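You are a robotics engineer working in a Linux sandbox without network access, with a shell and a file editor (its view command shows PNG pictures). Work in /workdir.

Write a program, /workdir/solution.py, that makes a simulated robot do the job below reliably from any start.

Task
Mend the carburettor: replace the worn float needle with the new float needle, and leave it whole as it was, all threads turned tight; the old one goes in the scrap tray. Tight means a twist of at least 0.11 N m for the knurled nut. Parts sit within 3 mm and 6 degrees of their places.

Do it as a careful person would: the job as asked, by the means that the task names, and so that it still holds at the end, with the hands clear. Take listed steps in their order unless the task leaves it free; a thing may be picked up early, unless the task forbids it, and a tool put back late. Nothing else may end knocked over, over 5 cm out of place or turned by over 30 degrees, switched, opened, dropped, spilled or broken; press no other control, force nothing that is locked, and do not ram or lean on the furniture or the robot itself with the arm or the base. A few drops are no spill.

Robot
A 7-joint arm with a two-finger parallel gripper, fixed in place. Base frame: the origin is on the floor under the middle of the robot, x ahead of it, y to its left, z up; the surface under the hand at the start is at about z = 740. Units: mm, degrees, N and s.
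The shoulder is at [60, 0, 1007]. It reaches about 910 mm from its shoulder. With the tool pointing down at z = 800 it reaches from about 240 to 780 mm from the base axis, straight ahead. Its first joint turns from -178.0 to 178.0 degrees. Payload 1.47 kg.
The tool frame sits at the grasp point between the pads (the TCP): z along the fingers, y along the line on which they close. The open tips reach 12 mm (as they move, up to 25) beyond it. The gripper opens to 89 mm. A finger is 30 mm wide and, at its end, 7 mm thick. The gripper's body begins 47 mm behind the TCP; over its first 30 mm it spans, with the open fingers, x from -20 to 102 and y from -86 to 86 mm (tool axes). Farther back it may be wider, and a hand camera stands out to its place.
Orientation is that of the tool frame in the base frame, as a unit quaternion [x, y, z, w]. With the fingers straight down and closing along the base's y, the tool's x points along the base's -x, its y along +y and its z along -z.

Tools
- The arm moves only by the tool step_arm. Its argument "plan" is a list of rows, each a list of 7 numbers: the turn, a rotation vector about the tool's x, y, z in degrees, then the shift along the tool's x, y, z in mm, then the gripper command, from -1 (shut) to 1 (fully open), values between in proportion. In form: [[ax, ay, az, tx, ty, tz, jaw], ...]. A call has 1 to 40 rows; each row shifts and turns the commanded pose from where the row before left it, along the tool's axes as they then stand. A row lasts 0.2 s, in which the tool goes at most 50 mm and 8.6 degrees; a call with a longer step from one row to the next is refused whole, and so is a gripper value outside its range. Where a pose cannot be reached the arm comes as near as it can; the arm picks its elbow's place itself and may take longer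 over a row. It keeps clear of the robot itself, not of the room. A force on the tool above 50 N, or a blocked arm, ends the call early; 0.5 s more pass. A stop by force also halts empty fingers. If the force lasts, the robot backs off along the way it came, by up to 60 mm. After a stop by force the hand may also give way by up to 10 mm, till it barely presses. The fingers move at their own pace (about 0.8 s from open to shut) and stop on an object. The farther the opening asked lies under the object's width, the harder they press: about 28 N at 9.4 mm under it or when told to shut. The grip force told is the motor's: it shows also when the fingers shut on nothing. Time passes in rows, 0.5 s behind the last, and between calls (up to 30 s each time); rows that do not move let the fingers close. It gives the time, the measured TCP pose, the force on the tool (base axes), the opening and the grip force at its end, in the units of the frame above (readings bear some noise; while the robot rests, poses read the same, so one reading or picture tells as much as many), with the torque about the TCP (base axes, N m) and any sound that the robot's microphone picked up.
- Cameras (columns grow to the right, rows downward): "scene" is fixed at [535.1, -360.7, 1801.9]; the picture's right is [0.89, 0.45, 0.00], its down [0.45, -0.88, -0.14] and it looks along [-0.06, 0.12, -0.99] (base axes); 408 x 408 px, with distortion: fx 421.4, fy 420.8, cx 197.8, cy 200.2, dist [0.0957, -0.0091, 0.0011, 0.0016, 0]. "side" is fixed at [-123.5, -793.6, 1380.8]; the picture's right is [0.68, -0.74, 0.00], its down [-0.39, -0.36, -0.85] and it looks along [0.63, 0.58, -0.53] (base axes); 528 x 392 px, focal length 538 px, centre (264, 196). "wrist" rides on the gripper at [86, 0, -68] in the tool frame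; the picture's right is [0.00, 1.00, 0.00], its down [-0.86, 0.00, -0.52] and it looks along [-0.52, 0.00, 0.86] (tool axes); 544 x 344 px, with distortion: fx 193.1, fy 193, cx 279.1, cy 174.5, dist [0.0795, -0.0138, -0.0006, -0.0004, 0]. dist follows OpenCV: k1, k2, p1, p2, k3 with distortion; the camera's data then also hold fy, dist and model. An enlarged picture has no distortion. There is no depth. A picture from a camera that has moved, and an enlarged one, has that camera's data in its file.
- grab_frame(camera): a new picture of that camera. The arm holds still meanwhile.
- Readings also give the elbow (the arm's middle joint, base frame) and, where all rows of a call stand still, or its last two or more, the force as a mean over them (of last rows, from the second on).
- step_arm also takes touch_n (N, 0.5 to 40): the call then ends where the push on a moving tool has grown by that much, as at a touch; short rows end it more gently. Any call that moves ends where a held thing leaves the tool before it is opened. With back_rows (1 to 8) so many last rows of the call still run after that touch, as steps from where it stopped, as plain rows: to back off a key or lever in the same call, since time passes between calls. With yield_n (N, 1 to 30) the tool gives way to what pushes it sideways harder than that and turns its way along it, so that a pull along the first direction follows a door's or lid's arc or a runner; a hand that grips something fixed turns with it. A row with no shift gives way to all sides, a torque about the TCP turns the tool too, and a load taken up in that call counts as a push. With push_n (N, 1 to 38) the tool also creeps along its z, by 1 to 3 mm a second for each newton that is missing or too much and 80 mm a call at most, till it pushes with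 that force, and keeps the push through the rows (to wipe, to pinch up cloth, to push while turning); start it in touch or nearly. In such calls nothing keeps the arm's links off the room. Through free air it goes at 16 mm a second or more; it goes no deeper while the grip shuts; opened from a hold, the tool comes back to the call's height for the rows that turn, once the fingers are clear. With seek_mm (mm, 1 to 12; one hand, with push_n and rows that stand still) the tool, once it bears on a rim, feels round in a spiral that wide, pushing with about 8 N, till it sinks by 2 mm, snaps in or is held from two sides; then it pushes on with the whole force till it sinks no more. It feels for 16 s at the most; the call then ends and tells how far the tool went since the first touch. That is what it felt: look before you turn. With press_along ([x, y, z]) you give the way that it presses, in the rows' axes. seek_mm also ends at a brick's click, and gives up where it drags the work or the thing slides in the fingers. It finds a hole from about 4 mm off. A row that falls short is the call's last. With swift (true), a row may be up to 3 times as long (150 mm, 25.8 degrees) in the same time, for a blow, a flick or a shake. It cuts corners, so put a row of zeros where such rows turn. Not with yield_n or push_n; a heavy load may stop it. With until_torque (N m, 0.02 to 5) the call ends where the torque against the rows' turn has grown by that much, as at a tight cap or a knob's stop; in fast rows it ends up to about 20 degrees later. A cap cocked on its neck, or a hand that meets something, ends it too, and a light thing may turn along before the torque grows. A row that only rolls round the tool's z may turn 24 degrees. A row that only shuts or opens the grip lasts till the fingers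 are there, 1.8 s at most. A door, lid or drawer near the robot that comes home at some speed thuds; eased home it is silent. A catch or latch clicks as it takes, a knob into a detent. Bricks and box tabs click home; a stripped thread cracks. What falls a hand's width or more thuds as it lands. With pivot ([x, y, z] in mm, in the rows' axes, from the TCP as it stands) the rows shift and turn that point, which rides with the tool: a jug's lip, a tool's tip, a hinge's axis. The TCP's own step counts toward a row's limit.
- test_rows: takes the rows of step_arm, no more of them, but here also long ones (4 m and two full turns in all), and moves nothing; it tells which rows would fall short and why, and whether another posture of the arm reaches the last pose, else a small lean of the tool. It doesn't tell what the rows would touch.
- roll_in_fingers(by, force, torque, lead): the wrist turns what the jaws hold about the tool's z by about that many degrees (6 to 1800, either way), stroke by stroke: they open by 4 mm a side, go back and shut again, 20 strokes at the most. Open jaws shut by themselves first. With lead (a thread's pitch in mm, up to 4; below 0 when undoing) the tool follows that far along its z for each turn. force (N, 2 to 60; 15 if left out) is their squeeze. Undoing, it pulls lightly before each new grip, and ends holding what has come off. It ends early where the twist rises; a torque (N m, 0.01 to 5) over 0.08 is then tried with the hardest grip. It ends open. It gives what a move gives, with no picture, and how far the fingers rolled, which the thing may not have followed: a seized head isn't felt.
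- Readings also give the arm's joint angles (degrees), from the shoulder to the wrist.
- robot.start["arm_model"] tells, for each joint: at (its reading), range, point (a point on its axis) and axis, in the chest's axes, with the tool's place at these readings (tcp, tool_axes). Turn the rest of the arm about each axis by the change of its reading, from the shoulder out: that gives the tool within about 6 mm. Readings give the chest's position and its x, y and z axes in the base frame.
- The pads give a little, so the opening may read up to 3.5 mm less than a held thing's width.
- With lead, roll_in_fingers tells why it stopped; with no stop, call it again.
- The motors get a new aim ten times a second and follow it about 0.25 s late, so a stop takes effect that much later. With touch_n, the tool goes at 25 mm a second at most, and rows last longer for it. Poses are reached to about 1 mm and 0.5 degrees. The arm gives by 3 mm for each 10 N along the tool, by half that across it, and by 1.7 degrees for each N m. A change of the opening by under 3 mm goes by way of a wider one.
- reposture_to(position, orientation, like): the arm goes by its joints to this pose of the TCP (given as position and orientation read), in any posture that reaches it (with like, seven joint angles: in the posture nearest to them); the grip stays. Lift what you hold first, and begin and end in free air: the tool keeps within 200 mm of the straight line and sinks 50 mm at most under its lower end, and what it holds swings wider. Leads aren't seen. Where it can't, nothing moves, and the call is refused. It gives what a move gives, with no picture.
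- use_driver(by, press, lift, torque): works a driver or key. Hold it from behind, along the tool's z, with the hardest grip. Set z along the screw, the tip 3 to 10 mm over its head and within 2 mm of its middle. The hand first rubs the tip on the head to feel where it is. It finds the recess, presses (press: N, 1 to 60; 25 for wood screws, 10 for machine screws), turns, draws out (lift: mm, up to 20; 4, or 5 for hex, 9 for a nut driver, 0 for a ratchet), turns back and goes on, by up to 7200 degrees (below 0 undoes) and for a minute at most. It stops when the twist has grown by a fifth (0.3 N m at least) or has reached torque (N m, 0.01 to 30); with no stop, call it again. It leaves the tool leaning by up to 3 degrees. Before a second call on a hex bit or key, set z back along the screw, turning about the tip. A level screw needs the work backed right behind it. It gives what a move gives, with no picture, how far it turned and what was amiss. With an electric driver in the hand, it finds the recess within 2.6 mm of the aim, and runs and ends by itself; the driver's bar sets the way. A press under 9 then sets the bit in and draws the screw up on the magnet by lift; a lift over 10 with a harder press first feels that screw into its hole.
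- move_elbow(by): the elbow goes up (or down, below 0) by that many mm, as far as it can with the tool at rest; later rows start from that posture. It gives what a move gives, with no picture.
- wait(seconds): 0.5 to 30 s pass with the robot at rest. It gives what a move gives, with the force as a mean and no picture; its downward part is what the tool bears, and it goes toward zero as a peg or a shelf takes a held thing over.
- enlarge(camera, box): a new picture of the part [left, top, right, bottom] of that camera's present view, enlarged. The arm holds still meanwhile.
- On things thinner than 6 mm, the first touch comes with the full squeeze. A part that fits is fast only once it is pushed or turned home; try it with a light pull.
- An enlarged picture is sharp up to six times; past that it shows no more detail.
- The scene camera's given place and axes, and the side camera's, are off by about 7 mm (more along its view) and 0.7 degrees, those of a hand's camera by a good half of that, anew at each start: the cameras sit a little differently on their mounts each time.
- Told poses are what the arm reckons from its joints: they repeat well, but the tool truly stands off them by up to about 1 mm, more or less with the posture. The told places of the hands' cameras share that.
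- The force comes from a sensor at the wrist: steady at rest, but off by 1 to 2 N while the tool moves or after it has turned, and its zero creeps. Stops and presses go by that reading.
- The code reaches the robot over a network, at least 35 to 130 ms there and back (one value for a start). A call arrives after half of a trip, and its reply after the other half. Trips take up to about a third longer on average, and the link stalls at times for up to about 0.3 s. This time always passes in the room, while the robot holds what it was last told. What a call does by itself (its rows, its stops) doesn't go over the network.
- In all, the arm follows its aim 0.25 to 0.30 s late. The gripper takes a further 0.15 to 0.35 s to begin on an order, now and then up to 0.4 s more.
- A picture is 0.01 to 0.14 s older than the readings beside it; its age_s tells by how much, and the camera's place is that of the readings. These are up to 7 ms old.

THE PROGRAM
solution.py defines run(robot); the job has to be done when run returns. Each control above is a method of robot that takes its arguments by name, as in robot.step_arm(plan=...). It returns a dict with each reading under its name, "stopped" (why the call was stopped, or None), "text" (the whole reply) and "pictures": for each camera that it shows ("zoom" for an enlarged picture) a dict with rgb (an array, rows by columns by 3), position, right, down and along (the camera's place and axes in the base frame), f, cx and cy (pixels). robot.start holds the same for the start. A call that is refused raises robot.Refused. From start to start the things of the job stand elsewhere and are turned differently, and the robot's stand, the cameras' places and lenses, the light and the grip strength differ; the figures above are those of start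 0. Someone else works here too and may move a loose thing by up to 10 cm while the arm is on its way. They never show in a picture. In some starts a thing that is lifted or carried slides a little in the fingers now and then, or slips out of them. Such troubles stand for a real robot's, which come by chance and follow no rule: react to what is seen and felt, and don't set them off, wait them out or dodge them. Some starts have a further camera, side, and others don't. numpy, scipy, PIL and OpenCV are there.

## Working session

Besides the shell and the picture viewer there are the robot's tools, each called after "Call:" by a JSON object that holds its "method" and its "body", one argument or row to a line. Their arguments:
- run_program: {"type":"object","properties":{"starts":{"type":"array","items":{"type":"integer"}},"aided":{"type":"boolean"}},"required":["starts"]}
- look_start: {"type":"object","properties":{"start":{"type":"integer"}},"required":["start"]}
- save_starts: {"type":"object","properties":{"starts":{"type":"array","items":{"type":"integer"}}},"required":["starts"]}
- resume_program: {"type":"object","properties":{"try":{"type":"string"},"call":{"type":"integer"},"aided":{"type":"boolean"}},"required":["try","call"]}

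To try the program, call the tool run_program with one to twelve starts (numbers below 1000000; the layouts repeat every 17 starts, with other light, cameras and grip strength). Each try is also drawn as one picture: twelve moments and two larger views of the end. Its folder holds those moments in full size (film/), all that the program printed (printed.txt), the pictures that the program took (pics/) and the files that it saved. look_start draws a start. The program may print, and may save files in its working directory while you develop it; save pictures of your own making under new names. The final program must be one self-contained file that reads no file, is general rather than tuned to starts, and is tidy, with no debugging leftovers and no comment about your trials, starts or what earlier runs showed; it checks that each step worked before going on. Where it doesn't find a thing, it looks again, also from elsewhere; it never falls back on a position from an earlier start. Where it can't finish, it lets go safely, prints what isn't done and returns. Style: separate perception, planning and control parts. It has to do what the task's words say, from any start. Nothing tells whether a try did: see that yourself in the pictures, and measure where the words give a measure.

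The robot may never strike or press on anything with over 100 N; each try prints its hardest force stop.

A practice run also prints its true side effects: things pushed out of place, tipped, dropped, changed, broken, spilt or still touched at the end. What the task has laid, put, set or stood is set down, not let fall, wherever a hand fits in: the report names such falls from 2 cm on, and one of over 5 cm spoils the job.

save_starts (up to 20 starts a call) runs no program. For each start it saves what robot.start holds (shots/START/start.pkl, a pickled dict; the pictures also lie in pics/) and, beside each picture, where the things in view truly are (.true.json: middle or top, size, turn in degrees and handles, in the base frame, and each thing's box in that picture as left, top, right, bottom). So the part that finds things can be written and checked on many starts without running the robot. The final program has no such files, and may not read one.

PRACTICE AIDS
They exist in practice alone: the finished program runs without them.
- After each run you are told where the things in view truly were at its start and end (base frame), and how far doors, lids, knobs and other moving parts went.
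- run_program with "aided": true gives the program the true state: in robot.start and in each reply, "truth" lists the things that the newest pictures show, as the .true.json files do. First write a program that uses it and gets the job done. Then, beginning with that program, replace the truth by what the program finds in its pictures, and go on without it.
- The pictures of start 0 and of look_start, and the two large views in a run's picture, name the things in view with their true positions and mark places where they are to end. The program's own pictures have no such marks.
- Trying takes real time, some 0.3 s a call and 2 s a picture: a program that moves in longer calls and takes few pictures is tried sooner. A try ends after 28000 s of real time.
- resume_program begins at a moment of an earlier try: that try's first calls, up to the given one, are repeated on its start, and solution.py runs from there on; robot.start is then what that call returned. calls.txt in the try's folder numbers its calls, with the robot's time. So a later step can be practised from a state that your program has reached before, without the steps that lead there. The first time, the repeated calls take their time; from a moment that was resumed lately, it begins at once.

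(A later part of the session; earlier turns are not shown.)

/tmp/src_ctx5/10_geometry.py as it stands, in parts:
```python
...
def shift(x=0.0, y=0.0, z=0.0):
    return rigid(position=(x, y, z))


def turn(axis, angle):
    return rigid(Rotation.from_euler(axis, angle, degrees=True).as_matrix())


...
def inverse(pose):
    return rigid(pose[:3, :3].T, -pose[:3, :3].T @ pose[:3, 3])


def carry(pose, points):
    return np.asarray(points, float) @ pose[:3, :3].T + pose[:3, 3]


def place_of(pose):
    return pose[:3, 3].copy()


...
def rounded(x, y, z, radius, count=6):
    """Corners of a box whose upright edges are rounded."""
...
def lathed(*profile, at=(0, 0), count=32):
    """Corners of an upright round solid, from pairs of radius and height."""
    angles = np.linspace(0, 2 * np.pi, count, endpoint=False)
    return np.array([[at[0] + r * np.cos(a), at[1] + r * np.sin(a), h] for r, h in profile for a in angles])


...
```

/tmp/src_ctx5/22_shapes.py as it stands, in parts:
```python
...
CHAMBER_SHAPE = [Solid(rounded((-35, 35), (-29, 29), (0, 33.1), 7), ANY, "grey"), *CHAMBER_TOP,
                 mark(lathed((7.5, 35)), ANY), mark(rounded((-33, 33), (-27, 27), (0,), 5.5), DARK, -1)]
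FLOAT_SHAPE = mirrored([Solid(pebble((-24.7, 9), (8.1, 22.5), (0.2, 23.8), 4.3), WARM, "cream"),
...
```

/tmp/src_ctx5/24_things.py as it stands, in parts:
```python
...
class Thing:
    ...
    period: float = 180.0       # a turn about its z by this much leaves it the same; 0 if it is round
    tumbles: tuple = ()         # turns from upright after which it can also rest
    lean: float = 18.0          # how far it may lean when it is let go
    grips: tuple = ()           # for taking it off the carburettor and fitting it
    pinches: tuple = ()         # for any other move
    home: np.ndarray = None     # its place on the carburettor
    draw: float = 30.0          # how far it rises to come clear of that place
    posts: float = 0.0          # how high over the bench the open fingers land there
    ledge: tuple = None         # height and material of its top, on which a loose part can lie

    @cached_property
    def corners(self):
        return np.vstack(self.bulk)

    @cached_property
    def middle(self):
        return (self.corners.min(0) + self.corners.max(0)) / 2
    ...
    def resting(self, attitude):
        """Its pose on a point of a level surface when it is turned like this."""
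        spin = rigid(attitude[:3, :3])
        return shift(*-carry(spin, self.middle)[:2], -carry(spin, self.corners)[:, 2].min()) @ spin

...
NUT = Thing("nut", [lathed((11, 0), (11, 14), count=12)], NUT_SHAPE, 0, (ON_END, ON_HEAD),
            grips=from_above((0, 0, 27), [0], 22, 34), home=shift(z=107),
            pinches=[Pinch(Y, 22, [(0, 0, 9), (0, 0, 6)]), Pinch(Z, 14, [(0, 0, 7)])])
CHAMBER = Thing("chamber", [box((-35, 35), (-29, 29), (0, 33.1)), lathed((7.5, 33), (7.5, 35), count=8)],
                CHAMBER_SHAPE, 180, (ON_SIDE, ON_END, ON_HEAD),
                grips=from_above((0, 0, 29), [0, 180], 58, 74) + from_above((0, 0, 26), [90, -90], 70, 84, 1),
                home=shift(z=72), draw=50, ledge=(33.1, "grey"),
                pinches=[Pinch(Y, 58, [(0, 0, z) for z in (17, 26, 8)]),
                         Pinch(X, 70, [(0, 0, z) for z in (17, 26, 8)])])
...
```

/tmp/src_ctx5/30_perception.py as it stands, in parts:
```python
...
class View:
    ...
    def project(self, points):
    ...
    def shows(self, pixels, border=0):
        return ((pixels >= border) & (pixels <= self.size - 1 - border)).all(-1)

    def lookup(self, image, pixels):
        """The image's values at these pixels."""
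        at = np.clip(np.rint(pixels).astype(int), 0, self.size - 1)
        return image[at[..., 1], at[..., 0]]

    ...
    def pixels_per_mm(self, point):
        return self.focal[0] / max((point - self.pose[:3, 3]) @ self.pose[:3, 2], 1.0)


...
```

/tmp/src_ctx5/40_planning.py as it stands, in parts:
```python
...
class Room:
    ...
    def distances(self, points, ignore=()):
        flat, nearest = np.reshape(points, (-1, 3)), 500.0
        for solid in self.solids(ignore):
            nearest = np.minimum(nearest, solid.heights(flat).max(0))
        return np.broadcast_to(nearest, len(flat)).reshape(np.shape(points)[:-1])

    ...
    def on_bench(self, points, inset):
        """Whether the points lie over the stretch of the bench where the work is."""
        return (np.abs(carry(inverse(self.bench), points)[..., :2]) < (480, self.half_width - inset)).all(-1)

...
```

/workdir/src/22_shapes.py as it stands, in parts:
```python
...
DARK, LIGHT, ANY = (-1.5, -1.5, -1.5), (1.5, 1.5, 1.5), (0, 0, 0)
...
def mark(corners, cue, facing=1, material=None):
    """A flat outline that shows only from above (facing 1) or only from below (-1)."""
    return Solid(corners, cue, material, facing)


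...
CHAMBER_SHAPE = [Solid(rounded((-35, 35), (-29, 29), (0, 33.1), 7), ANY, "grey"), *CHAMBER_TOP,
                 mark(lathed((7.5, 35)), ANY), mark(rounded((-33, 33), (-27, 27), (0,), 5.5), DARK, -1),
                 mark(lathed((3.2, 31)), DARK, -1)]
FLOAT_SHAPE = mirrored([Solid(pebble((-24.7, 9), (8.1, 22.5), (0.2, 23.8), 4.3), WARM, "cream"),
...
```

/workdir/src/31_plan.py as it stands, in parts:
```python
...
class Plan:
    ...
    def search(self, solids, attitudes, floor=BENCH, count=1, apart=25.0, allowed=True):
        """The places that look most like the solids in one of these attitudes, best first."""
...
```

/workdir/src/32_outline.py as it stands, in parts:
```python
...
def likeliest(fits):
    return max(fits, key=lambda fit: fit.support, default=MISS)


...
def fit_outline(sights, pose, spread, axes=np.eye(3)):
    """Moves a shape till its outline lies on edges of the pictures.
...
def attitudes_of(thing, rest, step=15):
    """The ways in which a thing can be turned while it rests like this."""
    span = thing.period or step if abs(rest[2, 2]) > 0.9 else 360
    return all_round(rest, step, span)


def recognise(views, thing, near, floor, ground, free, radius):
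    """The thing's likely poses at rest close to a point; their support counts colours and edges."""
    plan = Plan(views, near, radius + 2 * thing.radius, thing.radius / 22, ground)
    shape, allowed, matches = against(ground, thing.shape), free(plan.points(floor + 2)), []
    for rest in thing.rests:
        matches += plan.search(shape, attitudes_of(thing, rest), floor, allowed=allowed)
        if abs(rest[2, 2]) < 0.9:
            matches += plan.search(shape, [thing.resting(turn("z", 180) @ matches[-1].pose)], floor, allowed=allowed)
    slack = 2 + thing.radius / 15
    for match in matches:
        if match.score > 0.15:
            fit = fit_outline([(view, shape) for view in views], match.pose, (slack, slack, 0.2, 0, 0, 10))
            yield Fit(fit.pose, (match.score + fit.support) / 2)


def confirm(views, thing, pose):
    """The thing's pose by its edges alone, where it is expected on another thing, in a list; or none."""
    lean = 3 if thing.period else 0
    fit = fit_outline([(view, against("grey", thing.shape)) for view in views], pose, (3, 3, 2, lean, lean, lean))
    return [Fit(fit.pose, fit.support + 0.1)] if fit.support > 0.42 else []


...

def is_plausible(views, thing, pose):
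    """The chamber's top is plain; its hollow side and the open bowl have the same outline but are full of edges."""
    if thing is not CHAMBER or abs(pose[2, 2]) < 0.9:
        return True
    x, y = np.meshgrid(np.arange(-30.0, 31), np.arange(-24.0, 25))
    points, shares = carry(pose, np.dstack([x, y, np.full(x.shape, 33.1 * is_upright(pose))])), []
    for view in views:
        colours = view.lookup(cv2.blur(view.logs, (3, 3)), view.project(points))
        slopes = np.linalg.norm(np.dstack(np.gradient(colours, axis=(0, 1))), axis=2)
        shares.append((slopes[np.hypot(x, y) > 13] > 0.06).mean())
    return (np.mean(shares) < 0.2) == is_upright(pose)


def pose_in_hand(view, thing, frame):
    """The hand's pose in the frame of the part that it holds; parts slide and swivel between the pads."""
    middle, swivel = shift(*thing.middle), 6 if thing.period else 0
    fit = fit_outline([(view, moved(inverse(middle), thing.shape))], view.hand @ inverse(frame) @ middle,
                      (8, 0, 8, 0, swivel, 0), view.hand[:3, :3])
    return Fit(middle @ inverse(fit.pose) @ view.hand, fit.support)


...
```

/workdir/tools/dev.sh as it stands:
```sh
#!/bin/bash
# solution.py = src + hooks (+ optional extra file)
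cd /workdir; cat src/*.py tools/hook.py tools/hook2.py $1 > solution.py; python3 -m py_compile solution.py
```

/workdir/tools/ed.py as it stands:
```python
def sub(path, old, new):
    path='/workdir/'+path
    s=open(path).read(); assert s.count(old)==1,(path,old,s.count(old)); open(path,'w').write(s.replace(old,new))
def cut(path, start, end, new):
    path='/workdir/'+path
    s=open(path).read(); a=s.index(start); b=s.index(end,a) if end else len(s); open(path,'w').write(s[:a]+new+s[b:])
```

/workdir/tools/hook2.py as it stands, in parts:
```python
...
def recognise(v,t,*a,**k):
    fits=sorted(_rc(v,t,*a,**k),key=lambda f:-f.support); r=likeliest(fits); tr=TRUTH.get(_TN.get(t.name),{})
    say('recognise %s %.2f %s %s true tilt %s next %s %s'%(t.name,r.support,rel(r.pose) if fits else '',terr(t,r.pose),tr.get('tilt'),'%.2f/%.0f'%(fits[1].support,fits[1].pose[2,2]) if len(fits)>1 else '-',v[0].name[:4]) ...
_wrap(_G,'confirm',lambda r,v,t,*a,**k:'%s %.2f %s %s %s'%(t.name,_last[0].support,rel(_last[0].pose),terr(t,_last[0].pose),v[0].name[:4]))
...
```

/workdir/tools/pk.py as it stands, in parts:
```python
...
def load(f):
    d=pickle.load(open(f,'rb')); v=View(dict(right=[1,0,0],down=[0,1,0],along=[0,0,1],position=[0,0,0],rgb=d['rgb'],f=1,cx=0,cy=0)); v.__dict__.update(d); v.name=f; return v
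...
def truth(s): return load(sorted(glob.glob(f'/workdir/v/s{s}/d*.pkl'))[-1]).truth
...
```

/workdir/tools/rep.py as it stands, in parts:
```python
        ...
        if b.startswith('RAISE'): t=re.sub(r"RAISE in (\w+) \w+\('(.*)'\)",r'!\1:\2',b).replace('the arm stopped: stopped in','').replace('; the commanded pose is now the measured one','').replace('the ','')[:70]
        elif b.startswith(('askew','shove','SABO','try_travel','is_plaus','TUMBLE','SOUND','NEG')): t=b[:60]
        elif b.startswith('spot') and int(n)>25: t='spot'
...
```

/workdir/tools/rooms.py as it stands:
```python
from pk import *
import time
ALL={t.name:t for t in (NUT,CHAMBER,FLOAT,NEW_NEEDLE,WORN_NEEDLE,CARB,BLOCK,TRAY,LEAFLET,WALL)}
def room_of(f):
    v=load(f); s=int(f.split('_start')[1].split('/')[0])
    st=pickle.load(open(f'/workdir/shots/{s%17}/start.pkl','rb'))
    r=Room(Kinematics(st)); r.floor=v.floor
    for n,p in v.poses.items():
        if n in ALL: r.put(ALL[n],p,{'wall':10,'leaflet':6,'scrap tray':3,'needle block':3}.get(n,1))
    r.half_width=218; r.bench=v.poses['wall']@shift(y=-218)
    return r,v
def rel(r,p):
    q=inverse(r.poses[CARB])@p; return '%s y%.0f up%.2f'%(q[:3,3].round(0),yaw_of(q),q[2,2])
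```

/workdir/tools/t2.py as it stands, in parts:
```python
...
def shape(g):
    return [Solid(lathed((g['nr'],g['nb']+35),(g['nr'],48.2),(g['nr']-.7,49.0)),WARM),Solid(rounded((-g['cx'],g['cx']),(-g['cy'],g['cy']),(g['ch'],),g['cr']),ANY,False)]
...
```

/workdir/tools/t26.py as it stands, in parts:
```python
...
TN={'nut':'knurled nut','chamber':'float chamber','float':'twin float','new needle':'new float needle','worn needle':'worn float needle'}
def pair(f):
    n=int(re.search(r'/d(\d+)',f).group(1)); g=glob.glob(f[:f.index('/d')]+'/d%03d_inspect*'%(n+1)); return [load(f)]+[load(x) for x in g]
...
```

```bash
cd /workdir && python3 - <<'E'
import sys; sys.path.insert(0,'tools')
from ed import *
sub('src/22_shapes.py','''mark(lathed((7.5, 35)), ANY), mark(rounded((-33, 33), (-27, 27), (0,), 5.5), DARK, -1),
                 mark(lathed((3.2, 31)), DARK, -1)]''','''mark(lathed((7.5, 35)), ANY), mark(rounded((-35, 35), (-29, 29), (0,), 7), ANY, -1),
                 mark(rounded((-33.3, 33.3), (-27.3, 27.3), (0,), 5.5), DARK, -1)]''')
E
python3 tools/t26.py 'chamber' '025_*' | cut -c1-260; python3 - <<'E'
import pickle,numpy as np
for r in pickle.load(open('/tmp/att.pkl','rb')):
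    if r[2]=='chamber' and r[4]==90: print(r[0][-3:],r[1],[[round(x,2) for x in o[2:]] for o in np.array(r[5]).tolist() if o[0]==90 and o[3]<4])
E
cat > /tmp/t3.py <<'E'
import sys; sys.path.insert(0,'/workdir/tools')
from t26 import *
out={}
for run in sorted(glob.glob('/workdir/runs/02[2345]_*')):
    for l in open(run+'/said.txt'):
        m=re.search(r'(recognise|confirm) nut (0.[5-9]).* (d\d+)$',l)
        if not m: continue
        vs=pair(glob.glob(run+'/'+m.group(3)+'*')[0]); tr=vs[-1].truth.get('knurled nut')
        if tr['tilt'] not in (0,180): continue
        p=fit_outline([(v,NUT.shape[:2]) for v in vs],shift(*tr['centre'])@shift(z=-7),(2,2,.5,0,0,0)).pose
        x,y=np.meshgrid(np.arange(-4.,5),np.arange(-4.,5)); pts=carry(p,np.dstack([x,y,np.full(x.shape,14)])); sh=[]
        for view in vs:
            colours = view.lookup(cv2.blur(view.logs, (3, 3)), view.project(pts))
            slopes = np.linalg.norm(np.dstack(np.gradient(colours, axis=(0, 1))), axis=2); sh.append([(slopes>t).mean() for t in (.06,.1,.15)])
        out.setdefault((m.group(1),tr['tilt']),[]).append(np.mean(sh,0))
for k,a in out.items(): a=np.array(a); print(k,len(a),a.min(0),np.median(a,0),a.max(0))
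E
python3 /tmp/t3.py
```

```text
close 25_start100 d081 chamber bench 180 [[0.0, 0.62, 0.6, 1.77], [90.0, 0.35, 0.33, 18.67], [90.0, 0.35, 0.3, 14.62], [90.0, 0.32, 0.29, 20.68], [90.0, 0.32, 0.29, 19.71], [180.0, 0.62, 0.6, 0.82]]
close 25_start101 d113 chamber bench 180 [[0.0, 0.67, 0.59, 1.46], [90.0, 0.45, 0.22, 84.96], [90.0, 0.45, 0.19, 82.81], [90.0, 0.49, 0.21, 82.45], [90.0, 0.48, 0.23, 72.84], [180.0, 0.68, 0.61, 0.98]]
close 25_start105 d055 chamber bench 180 [[0.0, 0.66, 0.62, 1.79], [90.0, 0.36, 0.34, 16.86], [90.0, 0.36, 0.35, 13.86], [90.0, 0.34, 0.34, 19.89], [90.0, 0.34, 0.34, 20.53], [180.0, 0.68, 0.64, 0.77]]
('chamber', 'bench', 0) 12 min match/fit, margins w0 w.3 w1 [0.64 0.56 0.11 0.11 0.11] mean [0.67 0.59 0.12 0.12 0.12]
('chamber', 'bench', 90) 11 min match/fit, margins w0 w.3 w1 [0.53 0.51 0.15 0.17 0.22] mean [0.59 0.6  0.28 0.3  0.35]
('chamber', 'bench', 180) 3 min match/fit, margins w0 w.3 w1 [ 0.62  0.6  -0.   -0.    0.  ] mean [0.66 0.62 0.01 0.02 0.02]
100 d046 [[0.65, 0.26], [0.65, 2.13]]
100 d078 [[0.62, 0.34], [0.62, 2.22]]
100 d084 [[0.64, 1.48], [0.64, 0.44]]
101 d067 [[0.59, 1.35], [0.59, 2.76]]
101 d110 [[0.58, 2.92], [0.59, 1.31]]
101 d116 [[0.59, 2.05], [0.59, 0.82]]
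102 d037 [[0.62, 0.73], [0.62, 1.24]]
102 d078 [[0.6, 0.55], [0.6, 1.48]]
105 d037 [[0.6, 0.72], [0.6, 1.88]]
105 d043 [[0.59, 0.85], [0.59, 1.28]]
105 d052 [[0.51, 1.84], [0.51, 0.92]]
('confirm', 0) 42 [0. 0. 0.] [0.02 0.   0.  ] [0.14 0.04 0.  ]
('recognise', 0) 52 [0. 0. 0.] [0.01 0.   0.  ] [0.14 0.02 0.  ]
('recognise', 180) 4 [0.71 0.69 0.62] [0.72 0.69 0.64] [0.74 0.69 0.65]
```

```bash
cd /workdir && cat > /tmp/t4.py <<'E'
import sys; sys.path.insert(0,'/workdir/tools')
from t26 import *
ims=[]
for run,d,name,ground,tilt,out in pickle.load(open('/tmp/att.pkl','rb')):
    if tilt!=90: continue
    vs=pair(glob.glob('/workdir/runs/0'+run+'/'+d+'*')[0]); tr=vs[-1].truth['float chamber']; near=np.array(tr['centre'])
    f=likeliest(recognise(vs,CHAMBER,near,vs[0].floor,'bench',lambda p:np.linalg.norm(p[...,:2]-near[:2],axis=-1)<20,20))
    for v in vs:
        eye=carry(inverse(f.pose),place_of(v.pose))
        for z,s in ((0,-1),(33.1,1)):
            c=s*(eye[2]-z)/np.linalg.norm(eye-(0,0,z))
            if c>0.1:
                x, y = np.meshgrid(np.arange(-30.0, 31), np.arange(-24.0, 25)); pts=carry(f.pose,np.dstack([x,y,np.full(x.shape,z)]))
                col=v.lookup(cv2.blur(v.logs,(3,3)),v.project(pts)); sl=np.linalg.norm(np.dstack(np.gradient(col,axis=(0,1))),axis=2)
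                m=np.hypot(x,y)>13; A=np.c_[x[m],y[m],np.ones(m.sum())]; g=col.mean(2)[m]; res=(g-A@np.linalg.lstsq(A,g,rcond=None)[0]).std()
                print(run[-3:],d,'cos %.2f'%c,np.round([(sl[m]>t).mean() for t in (.04,.06,.08)],2),'res %.3f'%res)
                im=v.lookup(v.rgb,v.project(pts))[...,::-1]; ims.append(cv2.resize(im,None,fx=3,fy=3))
cv2.imwrite('/workdir/v/a.png',np.hstack(ims))
E
python3 /tmp/t4.py
```

```text
100 d046 cos 0.24 [0.41 0.25 0.14] res 0.104
100 d078 cos 0.21 [0.36 0.22 0.12] res 0.084
100 d084 cos 0.24 [0.01 0.01 0.01] res 0.035
101 d067 cos 0.24 [0.4  0.29 0.22] res 0.127
101 d110 cos 0.23 [0.42 0.3  0.22] res 0.130
101 d116 cos 0.25 [0.04 0.03 0.02] res 0.029
102 d037 cos 0.24 [0.45 0.31 0.21] res 0.130
102 d078 cos 0.19 [0.11 0.06 0.04] res 0.040
105 d037 cos 0.24 [0.48 0.37 0.27] res 0.139
105 d043 cos 0.23 [0.43 0.3  0.21] res 0.113
105 d052 cos 0.12 [0.14 0.06 0.03] res 0.047
105 d052 cos 0.13 [0.14 0.07 0.04] res 0.046
```

View /workdir/v/a.png

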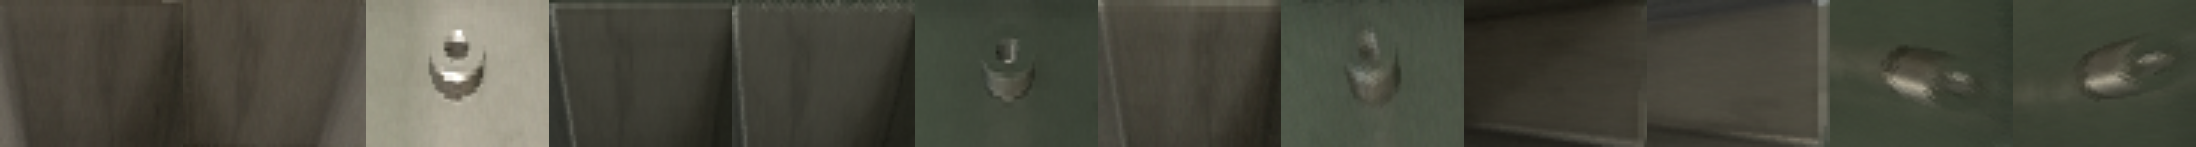

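```bash
cd /workdir && python3 - <<'E'
import sys; sys.path.insert(0,'tools')
from ed import *
sub('src/22_shapes.py','''mark(lathed((7.5, 35)), ANY), mark(rounded((-35, 35), (-29, 29), (0,), 7), ANY, -1),
                 mark(rounded((-33.3, 33.3), (-27.3, 27.3), (0,), 5.5), DARK, -1)]''','''mark(lathed((7.5, 35)), ANY), mark(rounded((-33, 33), (-27, 27), (0,), 5.5), DARK, -1)]''')
cut('src/32_outline.py','def is_plausible(','def pose_in_hand(','''def is_plausible(views, thing, pose):
    """Nut and chamber are plain on top; their hollow sides, and the open bowl, are full of edges."""
    if not thing.lid:
        return True
    length, width, boss, top = thing.lid
    x, y = np.mgrid[-length:length + 1, -width:width + 1]
    doubt = 0.0
    for view, (height, facing) in product(views, ((top, 1), (0, -1))):
        towards = carry(inverse(pose), place_of(view.pose)) - (0, 0, height)
        if facing * towards[2] > 0.1 * np.linalg.norm(towards):
            smooth = cv2.blur(view.logs, (max(3, int(view.pixels_per_mm(place_of(pose)))),) * 2)
            colours = view.lookup(smooth, view.project(carry(pose, np.dstack([x, y, np.full(x.shape, height)]))))
            slopes = np.linalg.norm(np.dstack(np.gradient(colours, axis=(0, 1))), axis=2)
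            doubt += facing * ((slopes[np.hypot(x, y) >= boss] > 0.06).mean() - 0.15)
    return doubt <= 0


''')
cut('src/32_outline.py','''    for rest in thing.rests:
        matches +=''','    slack = 2','''    for rest in thing.rests:
        matches += plan.search(shape, attitudes_of(thing, rest), floor, 2, thing.radius, allowed)
        if abs(rest[2, 2]) < 0.9:
            reversed_ = [thing.resting(turn("z", 180) @ match.pose) for match in matches[-2:]]
            matches += plan.search(shape, reversed_, floor, 2, thing.radius, allowed)
''')
sub('src/32_outline.py','reversed_ = [','flipped = ['); sub('src/32_outline.py','shape, reversed_,','shape, flipped,')
sub('src/24_things.py','''    ledge: tuple = None ''','''    lid: tuple = None           # a plain patch of its top: half length and width, the radius of a boss in it, height
    ledge: tuple = None ''')
sub('src/24_things.py','home=shift(z=107),','home=shift(z=107), lid=(4, 4, 0, 14),')
sub('src/24_things.py','draw=50, ledge=(33.1, "grey"),','draw=50, lid=(30, 24, 13, 33.1), ledge=(33.1, "grey"),')
E
cat > tools/t27.py <<'E'
# final attitude decision for every recognise/confirm call near the true part
from t26 import *
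def one(job):
    run,kind,name,d=job; t=ALL[name]; f=glob.glob(run+'/'+d+'*')[0]; vs=pair(f); v=vs[-1]; tr=v.truth.get(TN[name])
    if not tr or tr['at']<vs[0].call or 'centre' not in tr: return
    near=np.array(tr['centre'])
    if not all(w.shows(w.project(near),40) for w in vs): return
    r,_=room_of(f); guess=r.poses[t]; floor,ground=r.ground(t,guess); t0=time.process_time()
    free=lambda p:(r.distances(p,[t])>-1)&r.on_bench(p,t.radius/3)
    if np.linalg.norm(carry(guess,t.middle)-near)>25: return
    fits=confirm(vs,t,guess) if kind=='confirm' else list(recognise(vs,t,carry(guess,t.middle),floor,ground,free,22))
    ok=sorted((x for x in fits if is_plausible(vs,t,x.pose)),key=lambda x:-x.support)
    if not ok: return run[-11:],d,name,kind,tr['tilt'],-1,0,0,0,0
    b=ok[0]; tilt=np.degrees(np.arccos(np.clip(b.pose[2,2],-1,1)))
    rival=max([x.support for x in ok[1:] if x.pose[:3,2]@b.pose[:3,2]<.7],default=0)
    return run[-11:],d,name,kind,tr['tilt'],tilt,np.linalg.norm(carry(b.pose,t.middle)-near),b.support,b.support-rival,time.process_time()-t0
if __name__=='__main__':
    jobs=[]
    for run in sorted(sum((glob.glob('/workdir/runs/'+a) for a in sys.argv[2:]),[])):
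        for l in open(run+'/said.txt'):
            m=re.search(r'(recognise|confirm) (nut|chamber|float|new needle|worn needle) .* (d\d+)$',l)
            if m and re.search(sys.argv[1],m.group(2)): jobs.append((run,*m.groups()))
    with Pool(2) as p: res=[r for r in p.map(one,jobs) if r]
    G={}
    for r in res:
        if abs(r[4]-r[5])>25 or r[5]<0 or r[6]>2.6 or r[7]<.47 or r[8]<.04: print('!',r[:5],np.round(r[5:9],2))
        G.setdefault((r[2],r[3],round(r[4]/90)*90),[]).append(r[6:])
    for k,a in sorted(G.items()): a=np.array(a); print(k,len(a),'err max %.1f sup min %.2f margin min %.2f cpu %.1f'%(a[:,0].max(),a[:,1].min(),a[:,2].min(),a[:,3].mean()))
E
time python3 tools/t27.py . '02[345]_*'
```

```text
! ('25_start100', 'd017', 'new needle', 'recognise', 0) [0.   0.22 0.47 0.26]
! ('25_start101', 'd019', 'nut', 'confirm', 0) [0.   2.74 0.78 0.78]
! ('25_start101', 'd091', 'new needle', 'confirm', 9) [0.   3.   0.72 0.72]
! ('25_start101', 'd093', 'float', 'recognise', 92) [90.    1.13  0.47  0.13]
('chamber', 'confirm', 0) 36 err max 2.2 sup min 0.64 margin min 0.64 cpu 0.2
('chamber', 'recognise', 0) 40 err max 2.2 sup min 0.61 margin min 0.19 cpu 2.1
('chamber', 'recognise', 90) 11 err max 1.3 sup min 0.56 margin min 0.11 cpu 1.8
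('chamber', 'recognise', 180) 8 err max 1.0 sup min 0.62 margin min 0.28 cpu 2.1
('float', 'confirm', 0) 33 err max 2.1 sup min 0.58 margin min 0.58 cpu 0.2
('float', 'recognise', 0) 38 err max 1.8 sup min 0.59 margin min 0.16 cpu 4.8
('float', 'recognise', 90) 4 err max 1.1 sup min 0.47 margin min 0.13 cpu 5.6
('float', 'recognise', 180) 2 err max 0.5 sup min 0.62 margin min 0.19 cpu 5.2
('new needle', 'confirm', 0) 20 err max 3.0 sup min 0.59 margin min 0.59 cpu 0.1
('new needle', 'recognise', 0) 37 err max 2.0 sup min 0.47 margin min 0.26 cpu 1.0
('new needle', 'recognise', 90) 13 err max 1.9 sup min 0.61 margin min 0.14 cpu 1.4
('nut', 'confirm', 0) 34 err max 2.7 sup min 0.72 margin min 0.72 cpu 0.1
('nut', 'recognise', 0) 40 err max 1.8 sup min 0.66 margin min 0.19 cpu 0.9
('nut', 'recognise', 90) 18 err max 1.6 sup min 0.59 margin min 0.16 cpu 1.0
('nut', 'recognise', 180) 4 err max 1.4 sup min 0.66 margin min 0.20 cpu 1.0
('worn needle', 'confirm', 0) 17 err max 2.0 sup min 0.88 margin min 0.88 cpu 0.0
('worn needle', 'recognise', 0) 15 err max 1.5 sup min 0.60 margin min 0.16 cpu 0.7
real	4m19.093s
user	8m9.140s
sys	0m5.637s
```

```bash
cd /workdir && python3 tools/rep.py 025 101 102 100 | sed -E 's/[0-9]*:?is_plausible NO \| //g; s/TUMBLE[^|]*\| //g'; sed -n '/worn needle/,$p' runs/025_start101/said.txt | grep -v plaus | sed -E 's/^\[([0-9]+) t[0-9]+\]/\1/; s/recognise/rec/; s/ +/ /g; s/true tilt/tt/' | cut -c1-130
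```

```text
== 100 L15 482 t938 | r.47 | 43:spot | nut up0.00 | chamber up0.00 | chamber up0.00 | 321:short chamber -5.8 | chamber up-1.00 | chamber up0.00 | nut up0.00 | END cpu 66 j3max 139 j7max 168 
== 101 L16 638 t1272 | nut up0.00 | nut up-1.00 | chamber up0.00 | float up0.00 | tip_astray 1.28 | r.47 | 437:spot | r.31 | chamber up0.00 | 489:short chamber -5.3 | chamber up-1.00 | chamber up0.00 | 557:!try_travel: row 9: held thing left tool | END cpu 111 j3max 67 j7max 159 
== 102 L0 470 t953 | nut up0.00 | chamber up0.00 | float up0.00 | 221:short float -2.6 | float up-1.00 | 269:short new needle 3.1 | 272:short new needle 6.3 | float up-1.00 | float up0.00 | chamber up0.00 | nut up0.00 | END cpu 51 j3max 55 j7max 166 
386 confirm worn needle 0.81 [16.3 0.1 72.8] y-0 up1.00 err [-0.5 0.4 1.9] d082
392 take worn needle yaw 0 tilt 0 op 6.8
395 lower worn needle [ 7. 108.7 3.2] y39 up1.00 yaw 39 tilt 0 short 0.5
400 note_loose_furniture scrap tray [ 7.4 110.7 -0.8] y99
404 rec worn needle 0.68 [ 7. 108.2 3.3] y45 up1.00 err [-0.7 0.5 0.5] tt 0 next 0.34/0 d086
408 rec new needle 0.63 [-158.9 -44.1 -0.5] y45 up1.00 err [-0.8 0.9 0.6] tt 0 next 0.18/0 d088
413 take new needle yaw 45 tilt 0 op 7.3
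415 tip_astray 1.28 err [ 0.5 0.5 -0.7] d090
418 lower new needle [16.1 0. 72. ] y-0 up1.00 yaw 0 tilt 0 short -2.1
425 confirm new needle 0.62 [14.3 0.5 72.2] y-0 up1.00 err [-1.6 2.1 1.3] d091
429 rec float 0.47 [ 51.8 -112.4 25.7] y-45 up0.00 err [-0.9 0.7 -0.1] tt 92 next 0.34/0 d093
433 note_loose_furniture scrap tray [ 9. 103.8 -0.8] y99 needle block [-168.2 47.2 -0.8] y180
437 spot float 0.35 [ -19.9 -133.5 23.2] y135 up-1.00 | 0.35 [ 51.9 -115.9 23.9] y135 up0.00 | 0.25 [78.2 50.8 21.7] y-135 up0.00
441 rec float 0.31 [ 47.7 -109.4 25.7] y-44 up0.00 err [-1.3 5.7 -0.1] tt 92 next 0.25/-1 d102
446 take float yaw -45 tilt -20 op 44.7
449 pose_in_hand float 0.65 shift [0.5 0. 0.8] rot -2.4 err [ 0.5 0.7 -0.4] d104
451 lower float [ 60. -120. -0.8] y-165 up1.00 yaw -165 tilt 70 short -0.2
457 rec float 0.63 [ 59.7 -120.6 -0.4] y-166 up1.00 err [0.2 0.8 0.7] tt 0 next 0.40/-1 d105
462 take float yaw -166 tilt 0 op 45.2
464 pose_in_hand float 0.61 shift [ 0. -0. 1.4] rot -0.6 err [ 0. 1.1 -0.1] d107
467 lower float [ 0. 0. 72.] y-0 up1.00 yaw 0 tilt 0 short 0.5
473 confirm float 0.54 [-1. 0.2 72.2] y0 up1.00 err [-0.9 1.2 1.3] d108
477 rec chamber 0.59 [-211. -109. 28.3] y-105 up0.00 err [-2.2 1.9 0.4] tt 90 next 0.55/0 d110
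482 take chamber yaw 165 tilt -20 op 69.9
486 pose_in_hand chamber 0.55 shift [-5.8 0. 4.9] rot 3.6 err [-1.5 1.8 -4.9] d112
489 lower chamber [-195. -105. -0.8] y-105 up1.00 yaw 165 tilt 66 short -5.3
495 rec chamber 0.68 [-193.7 -105.3 34.1] y-105 up-1.00 err [-0.7 0.1 0.7] tt 180 next 0.63/1 d113
500 take chamber yaw 165 tilt -20 op 69.9
503 pose_in_hand chamber 0.43 shift [-0.3 -0. 1.1] rot 0.9 err [-0.4 0.7 -0.6] d115
505 lower chamber [-193.1 -109.5 28.2] y-105 up0.00 yaw 165 tilt 70 short 0.2
513 rec chamber 0.61 [-194. -109.3 28.2] y-105 up0.00 err [-0.3 -0.3 0.4] tt 90 next 0.57/0 d116
519 take chamber yaw 165 tilt -20 op 69.9
522 pose_in_hand chamber 0.50 shift [-1.8 0. 1.8] rot 3.1 err [-1.2 1.2 -1.4] d118
525 lower chamber [-195. -105. -0.8] y-105 up1.00 yaw 165 tilt 67 short -0.4
531 rec chamber 0.64 [-195.9 -104.3 -0.7] y75 up1.00 err [-0.5 0.3 1. ] tt 0 next 0.52/-1 d119
536 take chamber yaw 75 tilt 0 op 58.0
538 pose_in_hand chamber 0.54 shift [-0.6 0. 0.9] rot -0.6 err [-0.9 0.7 -0.1] d121
541 lower chamber [ 0. 0. 72.] y-0 up1.00 yaw -180 tilt 0 short -0.2
547 confirm chamber 0.58 [-0.1 1.3 72. ] y0 up1.00 err [-0.5 1.4 1.6] d122
551 rec nut 0.68 [ -29.2 -120.2 -1.2] y49 up1.00 err [ 0.3 0.4 -0. ] tt 180 next 0.67/-1 d124
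556 take nut yaw 4 tilt 0 op 21.6
557 step_arm STOPPED: stopped in row 9: the held thing left the tool; the commanded pose is now the measured one
557 RAISE in try_travel Mishap('the arm stopped: stopped in row 9: the held thing left the tool; the commanded pose is now the mea
559 recover done
563 rec nut 0.67 [ -30.5 -136.5 -0.3] y42 up1.00 err [-0.2 0.7 0.8] tt 0 next 0.49/-1 d126
568 take nut yaw 117 tilt 0 op 21.6
570 pose_in_hand nut 0.75 shift [0.7 0. 2. ] rot 0.0 err [-0.9 1.4 0.5] d128
573 lower nut [ 0. 0. 113.] y166 up1.00 yaw 166 tilt 0 short 1.7
575 start_thread done range 180
633 do_up done range 180
637 confirm nut 0.65 [ 0.2 0.4 107.6] y-0 up1.00 err [-0.7 1. 1.7] d129
638 END cpu 111 j3max 67 j7max 159
```

```bash
cd /workdir && sed -i "s/'is_plaus',//" tools/rep.py && sed -i "/'is_plausible'/d" tools/hook2.py && tools/dev.sh && cp -r src /tmp/src_ctx5b
```

```text
(no output)
```

Call:
{"method": "run_program", "body": {
  "starts": [106,107,108,109,110,111,112,113,114,115,116,117],
  "aided": true
}}

```text
start 106: the program ran to its end; ended at 934 s after 484 calls; force stops 0; side effects: none; picture: runs/026_start106/film.png
truly, at the start (base frame, mm): new float needle middle [414.0, -184.0, 743.0], turned -89.0 degrees; float chamber middle [455.0, -85.0, 829.0], turned -90.0 degrees; knurled nut middle [455.0, -85.0, 854.0], turned -90.0 degrees; carb scrap top [425.0, -285.0, 744.0], turned -90.0 degrees; scrap tray middle [425.0, -285.0, 752.0], turned -90.0 degrees; carburettor leaflet middle [591.0, -413.0, 873.0], turned -89.0 degrees
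truly, at the end (base frame, mm): float chamber middle [455.0, -85.0, 829.0], turned -90.0 degrees; knurled nut middle [455.0, -85.0, 854.0], turned -137.0 degrees; worn float needle middle [425.0, -283.0, 754.0], turned -120.0 degrees; carb scrap top [425.0, -285.0, 744.0], turned -90.0 degrees; needle block middle [505.0, 85.0, 750.0], turned -90.0 degrees; scrap tray middle [425.0, -285.0, 752.0], turned -90.0 degrees; carburettor leaflet middle [591.0, -413.0, 873.0], turned -89.0 degrees
Trying again: the fingers have not closed on the new needle.
[484 t934] END cpu 64 j3max 124 j7max 153

start 107: the program ran to its end; ended at 638 s after 337 calls; force stops 0; side effects: none; picture: runs/026_start107/film.png
truly, at the start (base frame, mm): new float needle middle [540.0, -18.0, 750.0], turned -9.0 degrees; float chamber middle [405.0, -185.0, 829.0], turned -90.0 degrees; knurled nut middle [405.0, -185.0, 854.0], turned -90.0 degrees; carb scrap top [375.0, -385.0, 744.0], turned -90.0 degrees; scrap tray middle [375.0, -385.0, 752.0], turned -90.0 degrees; carburettor leaflet middle [541.0, -519.0, 873.0], turned -90.0 degrees
truly, at the end (base frame, mm): float chamber middle [405.0, -185.0, 829.0], turned -90.0 degrees; knurled nut middle [405.0, -185.0, 854.0], turned 48.0 degrees; worn float needle middle [375.0, -385.0, 754.0], turned -121.0 degrees; carb scrap top [375.0, -385.0, 744.0], turned -90.0 degrees; needle block middle [455.0, -15.0, 750.0], turned -90.0 degrees; scrap tray middle [375.0, -385.0, 752.0], turned -90.0 degrees; carburettor leaflet middle [541.0, -519.0, 873.0], turned -90.0 degrees
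[337 t638] END cpu 39 j3max 55 j7max 142

start 108: the program ran to its end; ended at 639 s after 346 calls; force stops 0; side effects: none; picture: runs/026_start108/film.png
truly, at the start (base frame, mm): float chamber middle [488.0, 297.0, 829.0], turned -45.0 degrees; knurled nut middle [488.0, 297.0, 854.0], turned -45.0 degrees; carb scrap top [608.0, 134.0, 744.0], turned -45.0 degrees; needle block middle [403.0, 453.0, 750.0], turned -45.0 degrees
truly, at the end (base frame, mm): float chamber middle [488.0, 297.0, 829.0], turned -45.0 degrees; knurled nut middle [488.0, 297.0, 854.0], turned 75.0 degrees; worn float needle middle [610.0, 137.0, 754.0], turned -75.0 degrees; carb scrap top [608.0, 134.0, 744.0], turned -45.0 degrees; needle block middle [403.0, 453.0, 750.0], turned -45.0 degrees; scrap tray middle [608.0, 134.0, 752.0], turned -45.0 degrees; carburettor leaflet middle [822.0, 152.0, 873.0], turned -45.0 degrees
[245 t441] step_arm STOPPED: stopped in row 3: the held thing left the tool; the commanded pose is now the measured one
Trying again: the arm stopped: stopped in row 3: the held thing left the tool; the commanded pose is now the measured one.
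[346 t638] END cpu 38 j3max 45 j7max 128

start 109: the program ran to its end; ended at 685 s after 339 calls; force stops 0; side effects: none; picture: runs/026_start109/film.png
truly, at the start (base frame, mm): new float needle middle [499.0, 173.0, 750.0], turned -126.0 degrees; float chamber middle [453.0, 262.0, 829.0], turned -45.0 degrees; knurled nut middle [453.0, 262.0, 854.0], turned -45.0 degrees; carb scrap top [516.0, 362.0, 744.0], turned -138.0 degrees
truly, at the end (base frame, mm): float chamber middle [453.0, 262.0, 829.0], turned -45.0 degrees; knurled nut middle [453.0, 262.0, 854.0], turned -141.0 degrees; worn float needle middle [505.0, 352.0, 754.0], turned 42.0 degrees; carb scrap top [516.0, 362.0, 744.0], turned -138.0 degrees; scrap tray middle [516.0, 362.0, 752.0], turned -138.0 degrees; needle block middle [368.0, 417.0, 750.0], turned -45.0 degrees; carburettor leaflet middle [729.0, 145.0, 873.0], turned -46.0 degrees
[339 t684] END cpu 38 j3max 36 j7max 157

start 110: the program ran to its end; ended at 712 s after 358 calls; force stops 0; side effects: none; picture: runs/026_start110/film.png
truly, at the start (base frame, mm): new float needle middle [403.0, 307.0, 750.0], turned -21.0 degrees; float chamber middle [488.0, 297.0, 829.0], turned -45.0 degrees; knurled nut middle [488.0, 297.0, 854.0], turned -45.0 degrees; carb scrap top [552.0, 380.0, 744.0], turned -149.0 degrees; needle block middle [403.0, 453.0, 750.0], turned -45.0 degrees; scrap tray middle [552.0, 380.0, 752.0], turned -149.0 degrees
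truly, at the end (base frame, mm): new float needle middle [499.0, 286.0, 822.0], turned 149.0 degrees; float chamber middle [488.0, 297.0, 829.0], turned -45.0 degrees; knurled nut middle [488.0, 297.0, 854.0], turned -147.0 degrees; worn float needle middle [552.0, 379.0, 754.0], turned 31.0 degrees; carb scrap top [552.0, 380.0, 744.0], turned -149.0 degrees; scrap tray middle [552.0, 380.0, 752.0], turned -149.0 degrees; needle block middle [403.0, 453.0, 750.0], turned -45.0 degrees; carburettor leaflet middle [710.0, 112.0, 873.0], turned -63.0 degrees
[167 t311] step_arm STOPPED: stopped in row 20: the held thing left the tool; the commanded pose is now the measured one
Trying again: the arm stopped: stopped in row 20: the held thing left the tool; the commanded pose is now the measured one.
[358 t712] END cpu 39 j3max 51 j7max 154

start 111: the program ran to its end; ended at 710 s after 375 calls; force stops 0; side effects: none; picture: runs/026_start111/film.png
truly, at the start (base frame, mm): new float needle middle [443.0, 18.0, 750.0], turned -99.0 degrees; float chamber middle [405.0, -235.0, 829.0], turned -90.0 degrees; knurled nut middle [405.0, -235.0, 854.0], turned -90.0 degrees; carb scrap top [375.0, -435.0, 744.0], turned -90.0 degrees; needle block middle [455.0, -65.0, 750.0], turned -90.0 degrees; scrap tray middle [375.0, -435.0, 752.0], turned -90.0 degrees; carburettor leaflet middle [549.0, -580.0, 873.0], turned -90.0 degrees
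truly, at the end (base frame, mm): float chamber middle [405.0, -235.0, 829.0], turned -90.0 degrees; knurled nut middle [405.0, -235.0, 854.0], turned -135.0 degrees; worn float needle middle [376.0, -435.0, 754.0], turned -120.0 degrees; carb scrap top [375.0, -435.0, 744.0], turned -90.0 degrees; needle block middle [455.0, -65.0, 750.0], turned -90.0 degrees; scrap tray middle [375.0, -435.0, 752.0], turned -90.0 degrees; carburettor leaflet middle [549.0, -580.0, 873.0], turned -90.0 degrees
Trying again: the chamber does not go into its place.
[375 t710] END cpu 40 j3max 37 j7max 143

start 112: the program ran to its end; ended at 906 s after 461 calls; force stops 0; side effects: none; picture: runs/026_start112/film.png
truly, at the start (base frame, mm): new float needle middle [100.0, 562.0, 743.0], turned -105.0 degrees; float chamber middle [185.0, 505.0, 829.0], turned 0.0 degrees; knurled nut middle [185.0, 505.0, 854.0], turned 0.0 degrees; carb scrap top [385.0, 475.0, 744.0], turned 0.0 degrees; needle block middle [15.0, 555.0, 750.0], turned 0.0 degrees
truly, at the end (base frame, mm): float chamber middle [185.0, 505.0, 829.0], turned 0.0 degrees; knurled nut middle [185.0, 505.0, 854.0], turned -49.0 degrees; worn float needle middle [385.0, 475.0, 754.0], turned 0.0 degrees; carb scrap top [385.0, 475.0, 744.0], turned 0.0 degrees; needle block middle [15.0, 555.0, 750.0], turned 0.0 degrees; scrap tray middle [385.0, 475.0, 752.0], turned 0.0 degrees; carburettor leaflet middle [530.0, 648.0, 873.0], turned 0.0 degrees
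Trying again: the fingers have not closed on the chamber.
Trying again: the fingers have not closed on the chamber.
[461 t906] END cpu 55 j3max 52 j7max 156

start 113: the program ran to its end; ended at 651 s after 339 calls; force stops 0; side effects: none; picture: runs/026_start113/film.png
truly, at the start (base frame, mm): float chamber middle [455.0, -235.0, 829.0], turned -90.0 degrees; knurled nut middle [455.0, -235.0, 854.0], turned -90.0 degrees; carb scrap top [425.0, -435.0, 744.0], turned -90.0 degrees; needle block middle [505.0, -65.0, 750.0], turned -90.0 degrees
truly, at the end (base frame, mm): float chamber middle [455.0, -234.0, 829.0], turned -90.0 degrees; knurled nut middle [455.0, -235.0, 854.0], turned -130.0 degrees; worn float needle middle [427.0, -435.0, 754.0], turned -120.0 degrees; carb scrap top [425.0, -435.0, 744.0], turned -90.0 degrees; needle block middle [505.0, -65.0, 750.0], turned -90.0 degrees; scrap tray middle [425.0, -435.0, 752.0], turned -90.0 degrees; carburettor leaflet middle [594.0, -567.0, 873.0], turned -89.0 degrees
[339 t651] END cpu 37 j3max 87 j7max 140

start 114: the program ran to its end; ended at 365 s after 187 calls; force stops 0; side effects: none; picture: runs/026_start114/film.png
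truly, at the start (base frame, mm): float chamber middle [155.0, -488.0, 829.0], turned -135.0 degrees; knurled nut middle [155.0, -488.0, 854.0], turned -135.0 degrees; carb scrap top [-7.0, -608.0, 744.0], turned -135.0 degrees
truly, at the end (base frame, mm): new float needle middle [165.0, -408.0, 744.0], turned -74.0 degrees; twin float middle [197.0, -298.0, 752.0], turned -150.0 degrees; float chamber middle [216.0, -397.0, 758.0], turned -167.0 degrees; knurled nut middle [80.0, -393.0, 747.0], turned 33.0 degrees; worn float needle middle [-8.0, -608.0, 754.0], turned -166.0 degrees; carb scrap top [-7.0, -608.0, 744.0], turned -135.0 degrees; needle block middle [311.0, -403.0, 750.0], turned -135.0 degrees; scrap tray middle [-7.0, -608.0, 752.0], turned -135.0 degrees
[125 t241] step_arm STOPPED: stopped in row 14: the held thing left the tool; the commanded pose is now the measured one
Trying again: the arm stopped: stopped in row 14: the held thing left the tool; the commanded pose is now the measured one.
Stopped: the hand cannot get at the new needle. Not done: put the new needle in; put the float back; put the chamber back; screw the nut tight.
[187 t365] END cpu 30 j3max 42 j7max 125

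start 115: the program ran to its end; ended at 811 s after 425 calls; force stops 0; side effects: none; picture: runs/026_start115/film.png
truly, at the start (base frame, mm): new float needle middle [487.0, 275.0, 743.0], turned 146.0 degrees; float chamber middle [453.0, 332.0, 829.0], turned -45.0 degrees; knurled nut middle [453.0, 332.0, 854.0], turned -45.0 degrees; carb scrap top [573.0, 170.0, 744.0], turned -45.0 degrees; scrap tray middle [573.0, 170.0, 752.0], turned -45.0 degrees
truly, at the end (base frame, mm): float chamber middle [452.0, 333.0, 829.0], turned -45.0 degrees; knurled nut middle [453.0, 332.0, 854.0], turned 77.0 degrees; worn float needle middle [574.0, 170.0, 754.0], turned -75.0 degrees; carb scrap top [573.0, 170.0, 744.0], turned -45.0 degrees; needle block middle [368.0, 488.0, 750.0], turned -45.0 degrees; scrap tray middle [573.0, 170.0, 752.0], turned -45.0 degrees; carburettor leaflet middle [803.0, 185.0, 873.0], turned -46.0 degrees
[425 t811] END cpu 51 j3max 49 j7max 157

start 116: the program ran to its end; ended at 306 s after 143 calls; force stops 0; side effects: none; picture: runs/026_start116/film.png
truly, at the start (base frame, mm): new float needle middle [348.0, 369.0, 743.0], turned -141.0 degrees; float chamber middle [417.0, 297.0, 829.0], turned -45.0 degrees; knurled nut middle [417.0, 297.0, 854.0], turned -45.0 degrees; carb scrap top [537.0, 134.0, 744.0], turned -45.0 degrees; scrap tray middle [537.0, 134.0, 752.0], turned -45.0 degrees
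truly, at the end (base frame, mm): new float needle middle [322.0, 362.0, 744.0], turned 121.0 degrees; float chamber middle [417.0, 297.0, 829.0], turned -45.0 degrees; knurled nut middle [417.0, 297.0, 854.0], turned -45.0 degrees; carb scrap top [537.0, 134.0, 744.0], turned -45.0 degrees; needle block middle [332.0, 453.0, 750.0], turned -45.0 degrees; scrap tray middle [537.0, 134.0, 752.0], turned -45.0 degrees
[41 t80] step_arm STOPPED: stopped in row 25: the held thing left the tool; the commanded pose is now the measured one
Trying again: the arm stopped: stopped in row 25: the held thing left the tool; the commanded pose is now the measured one.
Trying again: the fingers met something on their way to the new needle.
Trying again: the fingers met something on their way to the new needle.
Trying again: the fingers met something on their way to the new needle.
Trying again: the fingers met something on their way to the new needle.
Trying again: the fingers met something on their way to the new needle.
Trying again: the fingers met something on their way to the new needle.
Trying again: the fingers met something on their way to the new needle.
Trying again: the fingers met something on their way to the new needle.
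Trying again: the fingers met something on their way to the new needle.
Trying again: the fingers met something on their way to the new needle.
Trying again: the fingers met something on their way to the new needle.
Stopped: too many tries went wrong. Not done: stand the new needle ready; undo the nut; lift the chamber off; take the float out; put the worn needle in the scrap tray; put the new needle in; put the float back; put the chamber back; screw the nut tight.
[143 t306] END cpu 42 j3max 48 j7max 137

start 117: the program ran to its end; ended at 323 s after 172 calls; force stops 0; side effects: none; picture: runs/026_start117/film.png
truly, at the start (base frame, mm): new float needle middle [334.0, -54.0, 750.0], turned -119.0 degrees; float chamber middle [405.0, -185.0, 829.0], turned -90.0 degrees; knurled nut middle [405.0, -185.0, 854.0], turned -90.0 degrees; carb scrap top [375.0, -385.0, 744.0], turned -90.0 degrees; needle block middle [455.0, -15.0, 750.0], turned -90.0 degrees
truly, at the end (base frame, mm): twin float middle [556.0, -20.0, 752.0], turned -90.0 degrees; float chamber middle [540.0, -141.0, 757.0], turned -120.0 degrees; knurled nut middle [300.0, -274.0, 747.0], turned -61.0 degrees; carb scrap top [375.0, -385.0, 744.0], turned -90.0 degrees; needle block middle [455.0, -15.0, 750.0], turned -90.0 degrees
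Stopped: the scrap tray is nowhere to be seen. Not done: put the worn needle in the scrap tray; put the new needle in; put the float back; put the chamber back; screw the nut tight.
[172 t323] END cpu 41 j3max 40 j7max 144
```

```bash
cd /workdir && python3 tools/rep.py 026 | cut -c1-420; grep -E "note_loose|spot" runs/026_start117/said.txt | cut -c1-150; ls runs/026_start117 | grep -E "loose|scrap"
```

```text
== 106 L4 484 t934 | new needle up0.00 | 39:!take:fingers have not closed on new needle | r.00 | 54:spot | new needle up0.00 | END cpu 64 j3max 124 j7max 153 
== 107 L5 337 t638 | END cpu 39 j3max 55 j7max 142 
== 108 L6 346 t638 | 245:!try_travel: row 3: held thing left tool | END cpu 38 j3max 45 j7max 128 
== 109 L7 339 t684 | END cpu 38 j3max 36 j7max 157 
== 110 L8 358 t712 | 167:!try_travel: row 20: held thing left tool | END cpu 39 j3max 51 j7max 154 
== 111 L9 375 t710 | 200:short new needle 2.9 | 250:short chamber 3.8 | 253:short chamber 4.6 | 256:short chamber 8.6 | 259:short chamber 5.2 | 262:short chamber 8.8 | 265:short chamber 8.7 | 268:short chamber 10.3 | END cpu 40 j3max 37 j7max 143 
== 112 L10 461 t906 | new needle up0.00 | 346:!take:fingers have not closed on chamber | r chamber 0.52 ERR7 | 358:!take:fingers have not closed on chamber | END cpu 55 j3max 52 j7max 156 
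== 113 L11 339 t651 | END cpu 37 j3max 87 j7max 140 
== 114 L12 187 t365 | 125:!try_travel: row 14: held thing left tool | chamber up-1.00 | new needle up0.00 | END cpu 30 j3max 42 j7max 125 Stopped: the hand cannot get at the new needle. Not done: put the new needle in; put the f
== 115 L13 425 t811 | new needle up0.00 | END cpu 51 j3max 49 j7max 157 
== 116 L14 143 t306 | new needle up0.00 | 41:!try_travel: row 25: held thing left tool | new needle up0.00 | 50:!take:fingers met something on their way to new needle | new needle up0.00 | 59:!take:fingers met something on their way to new needle | new needle up0.00 | 68:!take:fingers met something on their way to new needle | new needle up0.00 | 77:!take:fingers met something on their way to new needle | new needle 
== 117 L15 172 t323 | try_travel NO WAY | END cpu 41 j3max 40 j7max 144 Stopped: the scrap tray is nowhere to be seen. Not done: put the worn needle in the scrap 
[16 t16] note_loose_furniture scrap tray [196.5 -29.    0. ] y180 needle block [-170.2   50.2    0. ] y-180
[20 t16] spot new needle 0.74 [-130.2  -70.3    0. ] y90 up1.00
d007_note_loose_furniture.pkl
d008_sharpen_scraptray.pkl
```

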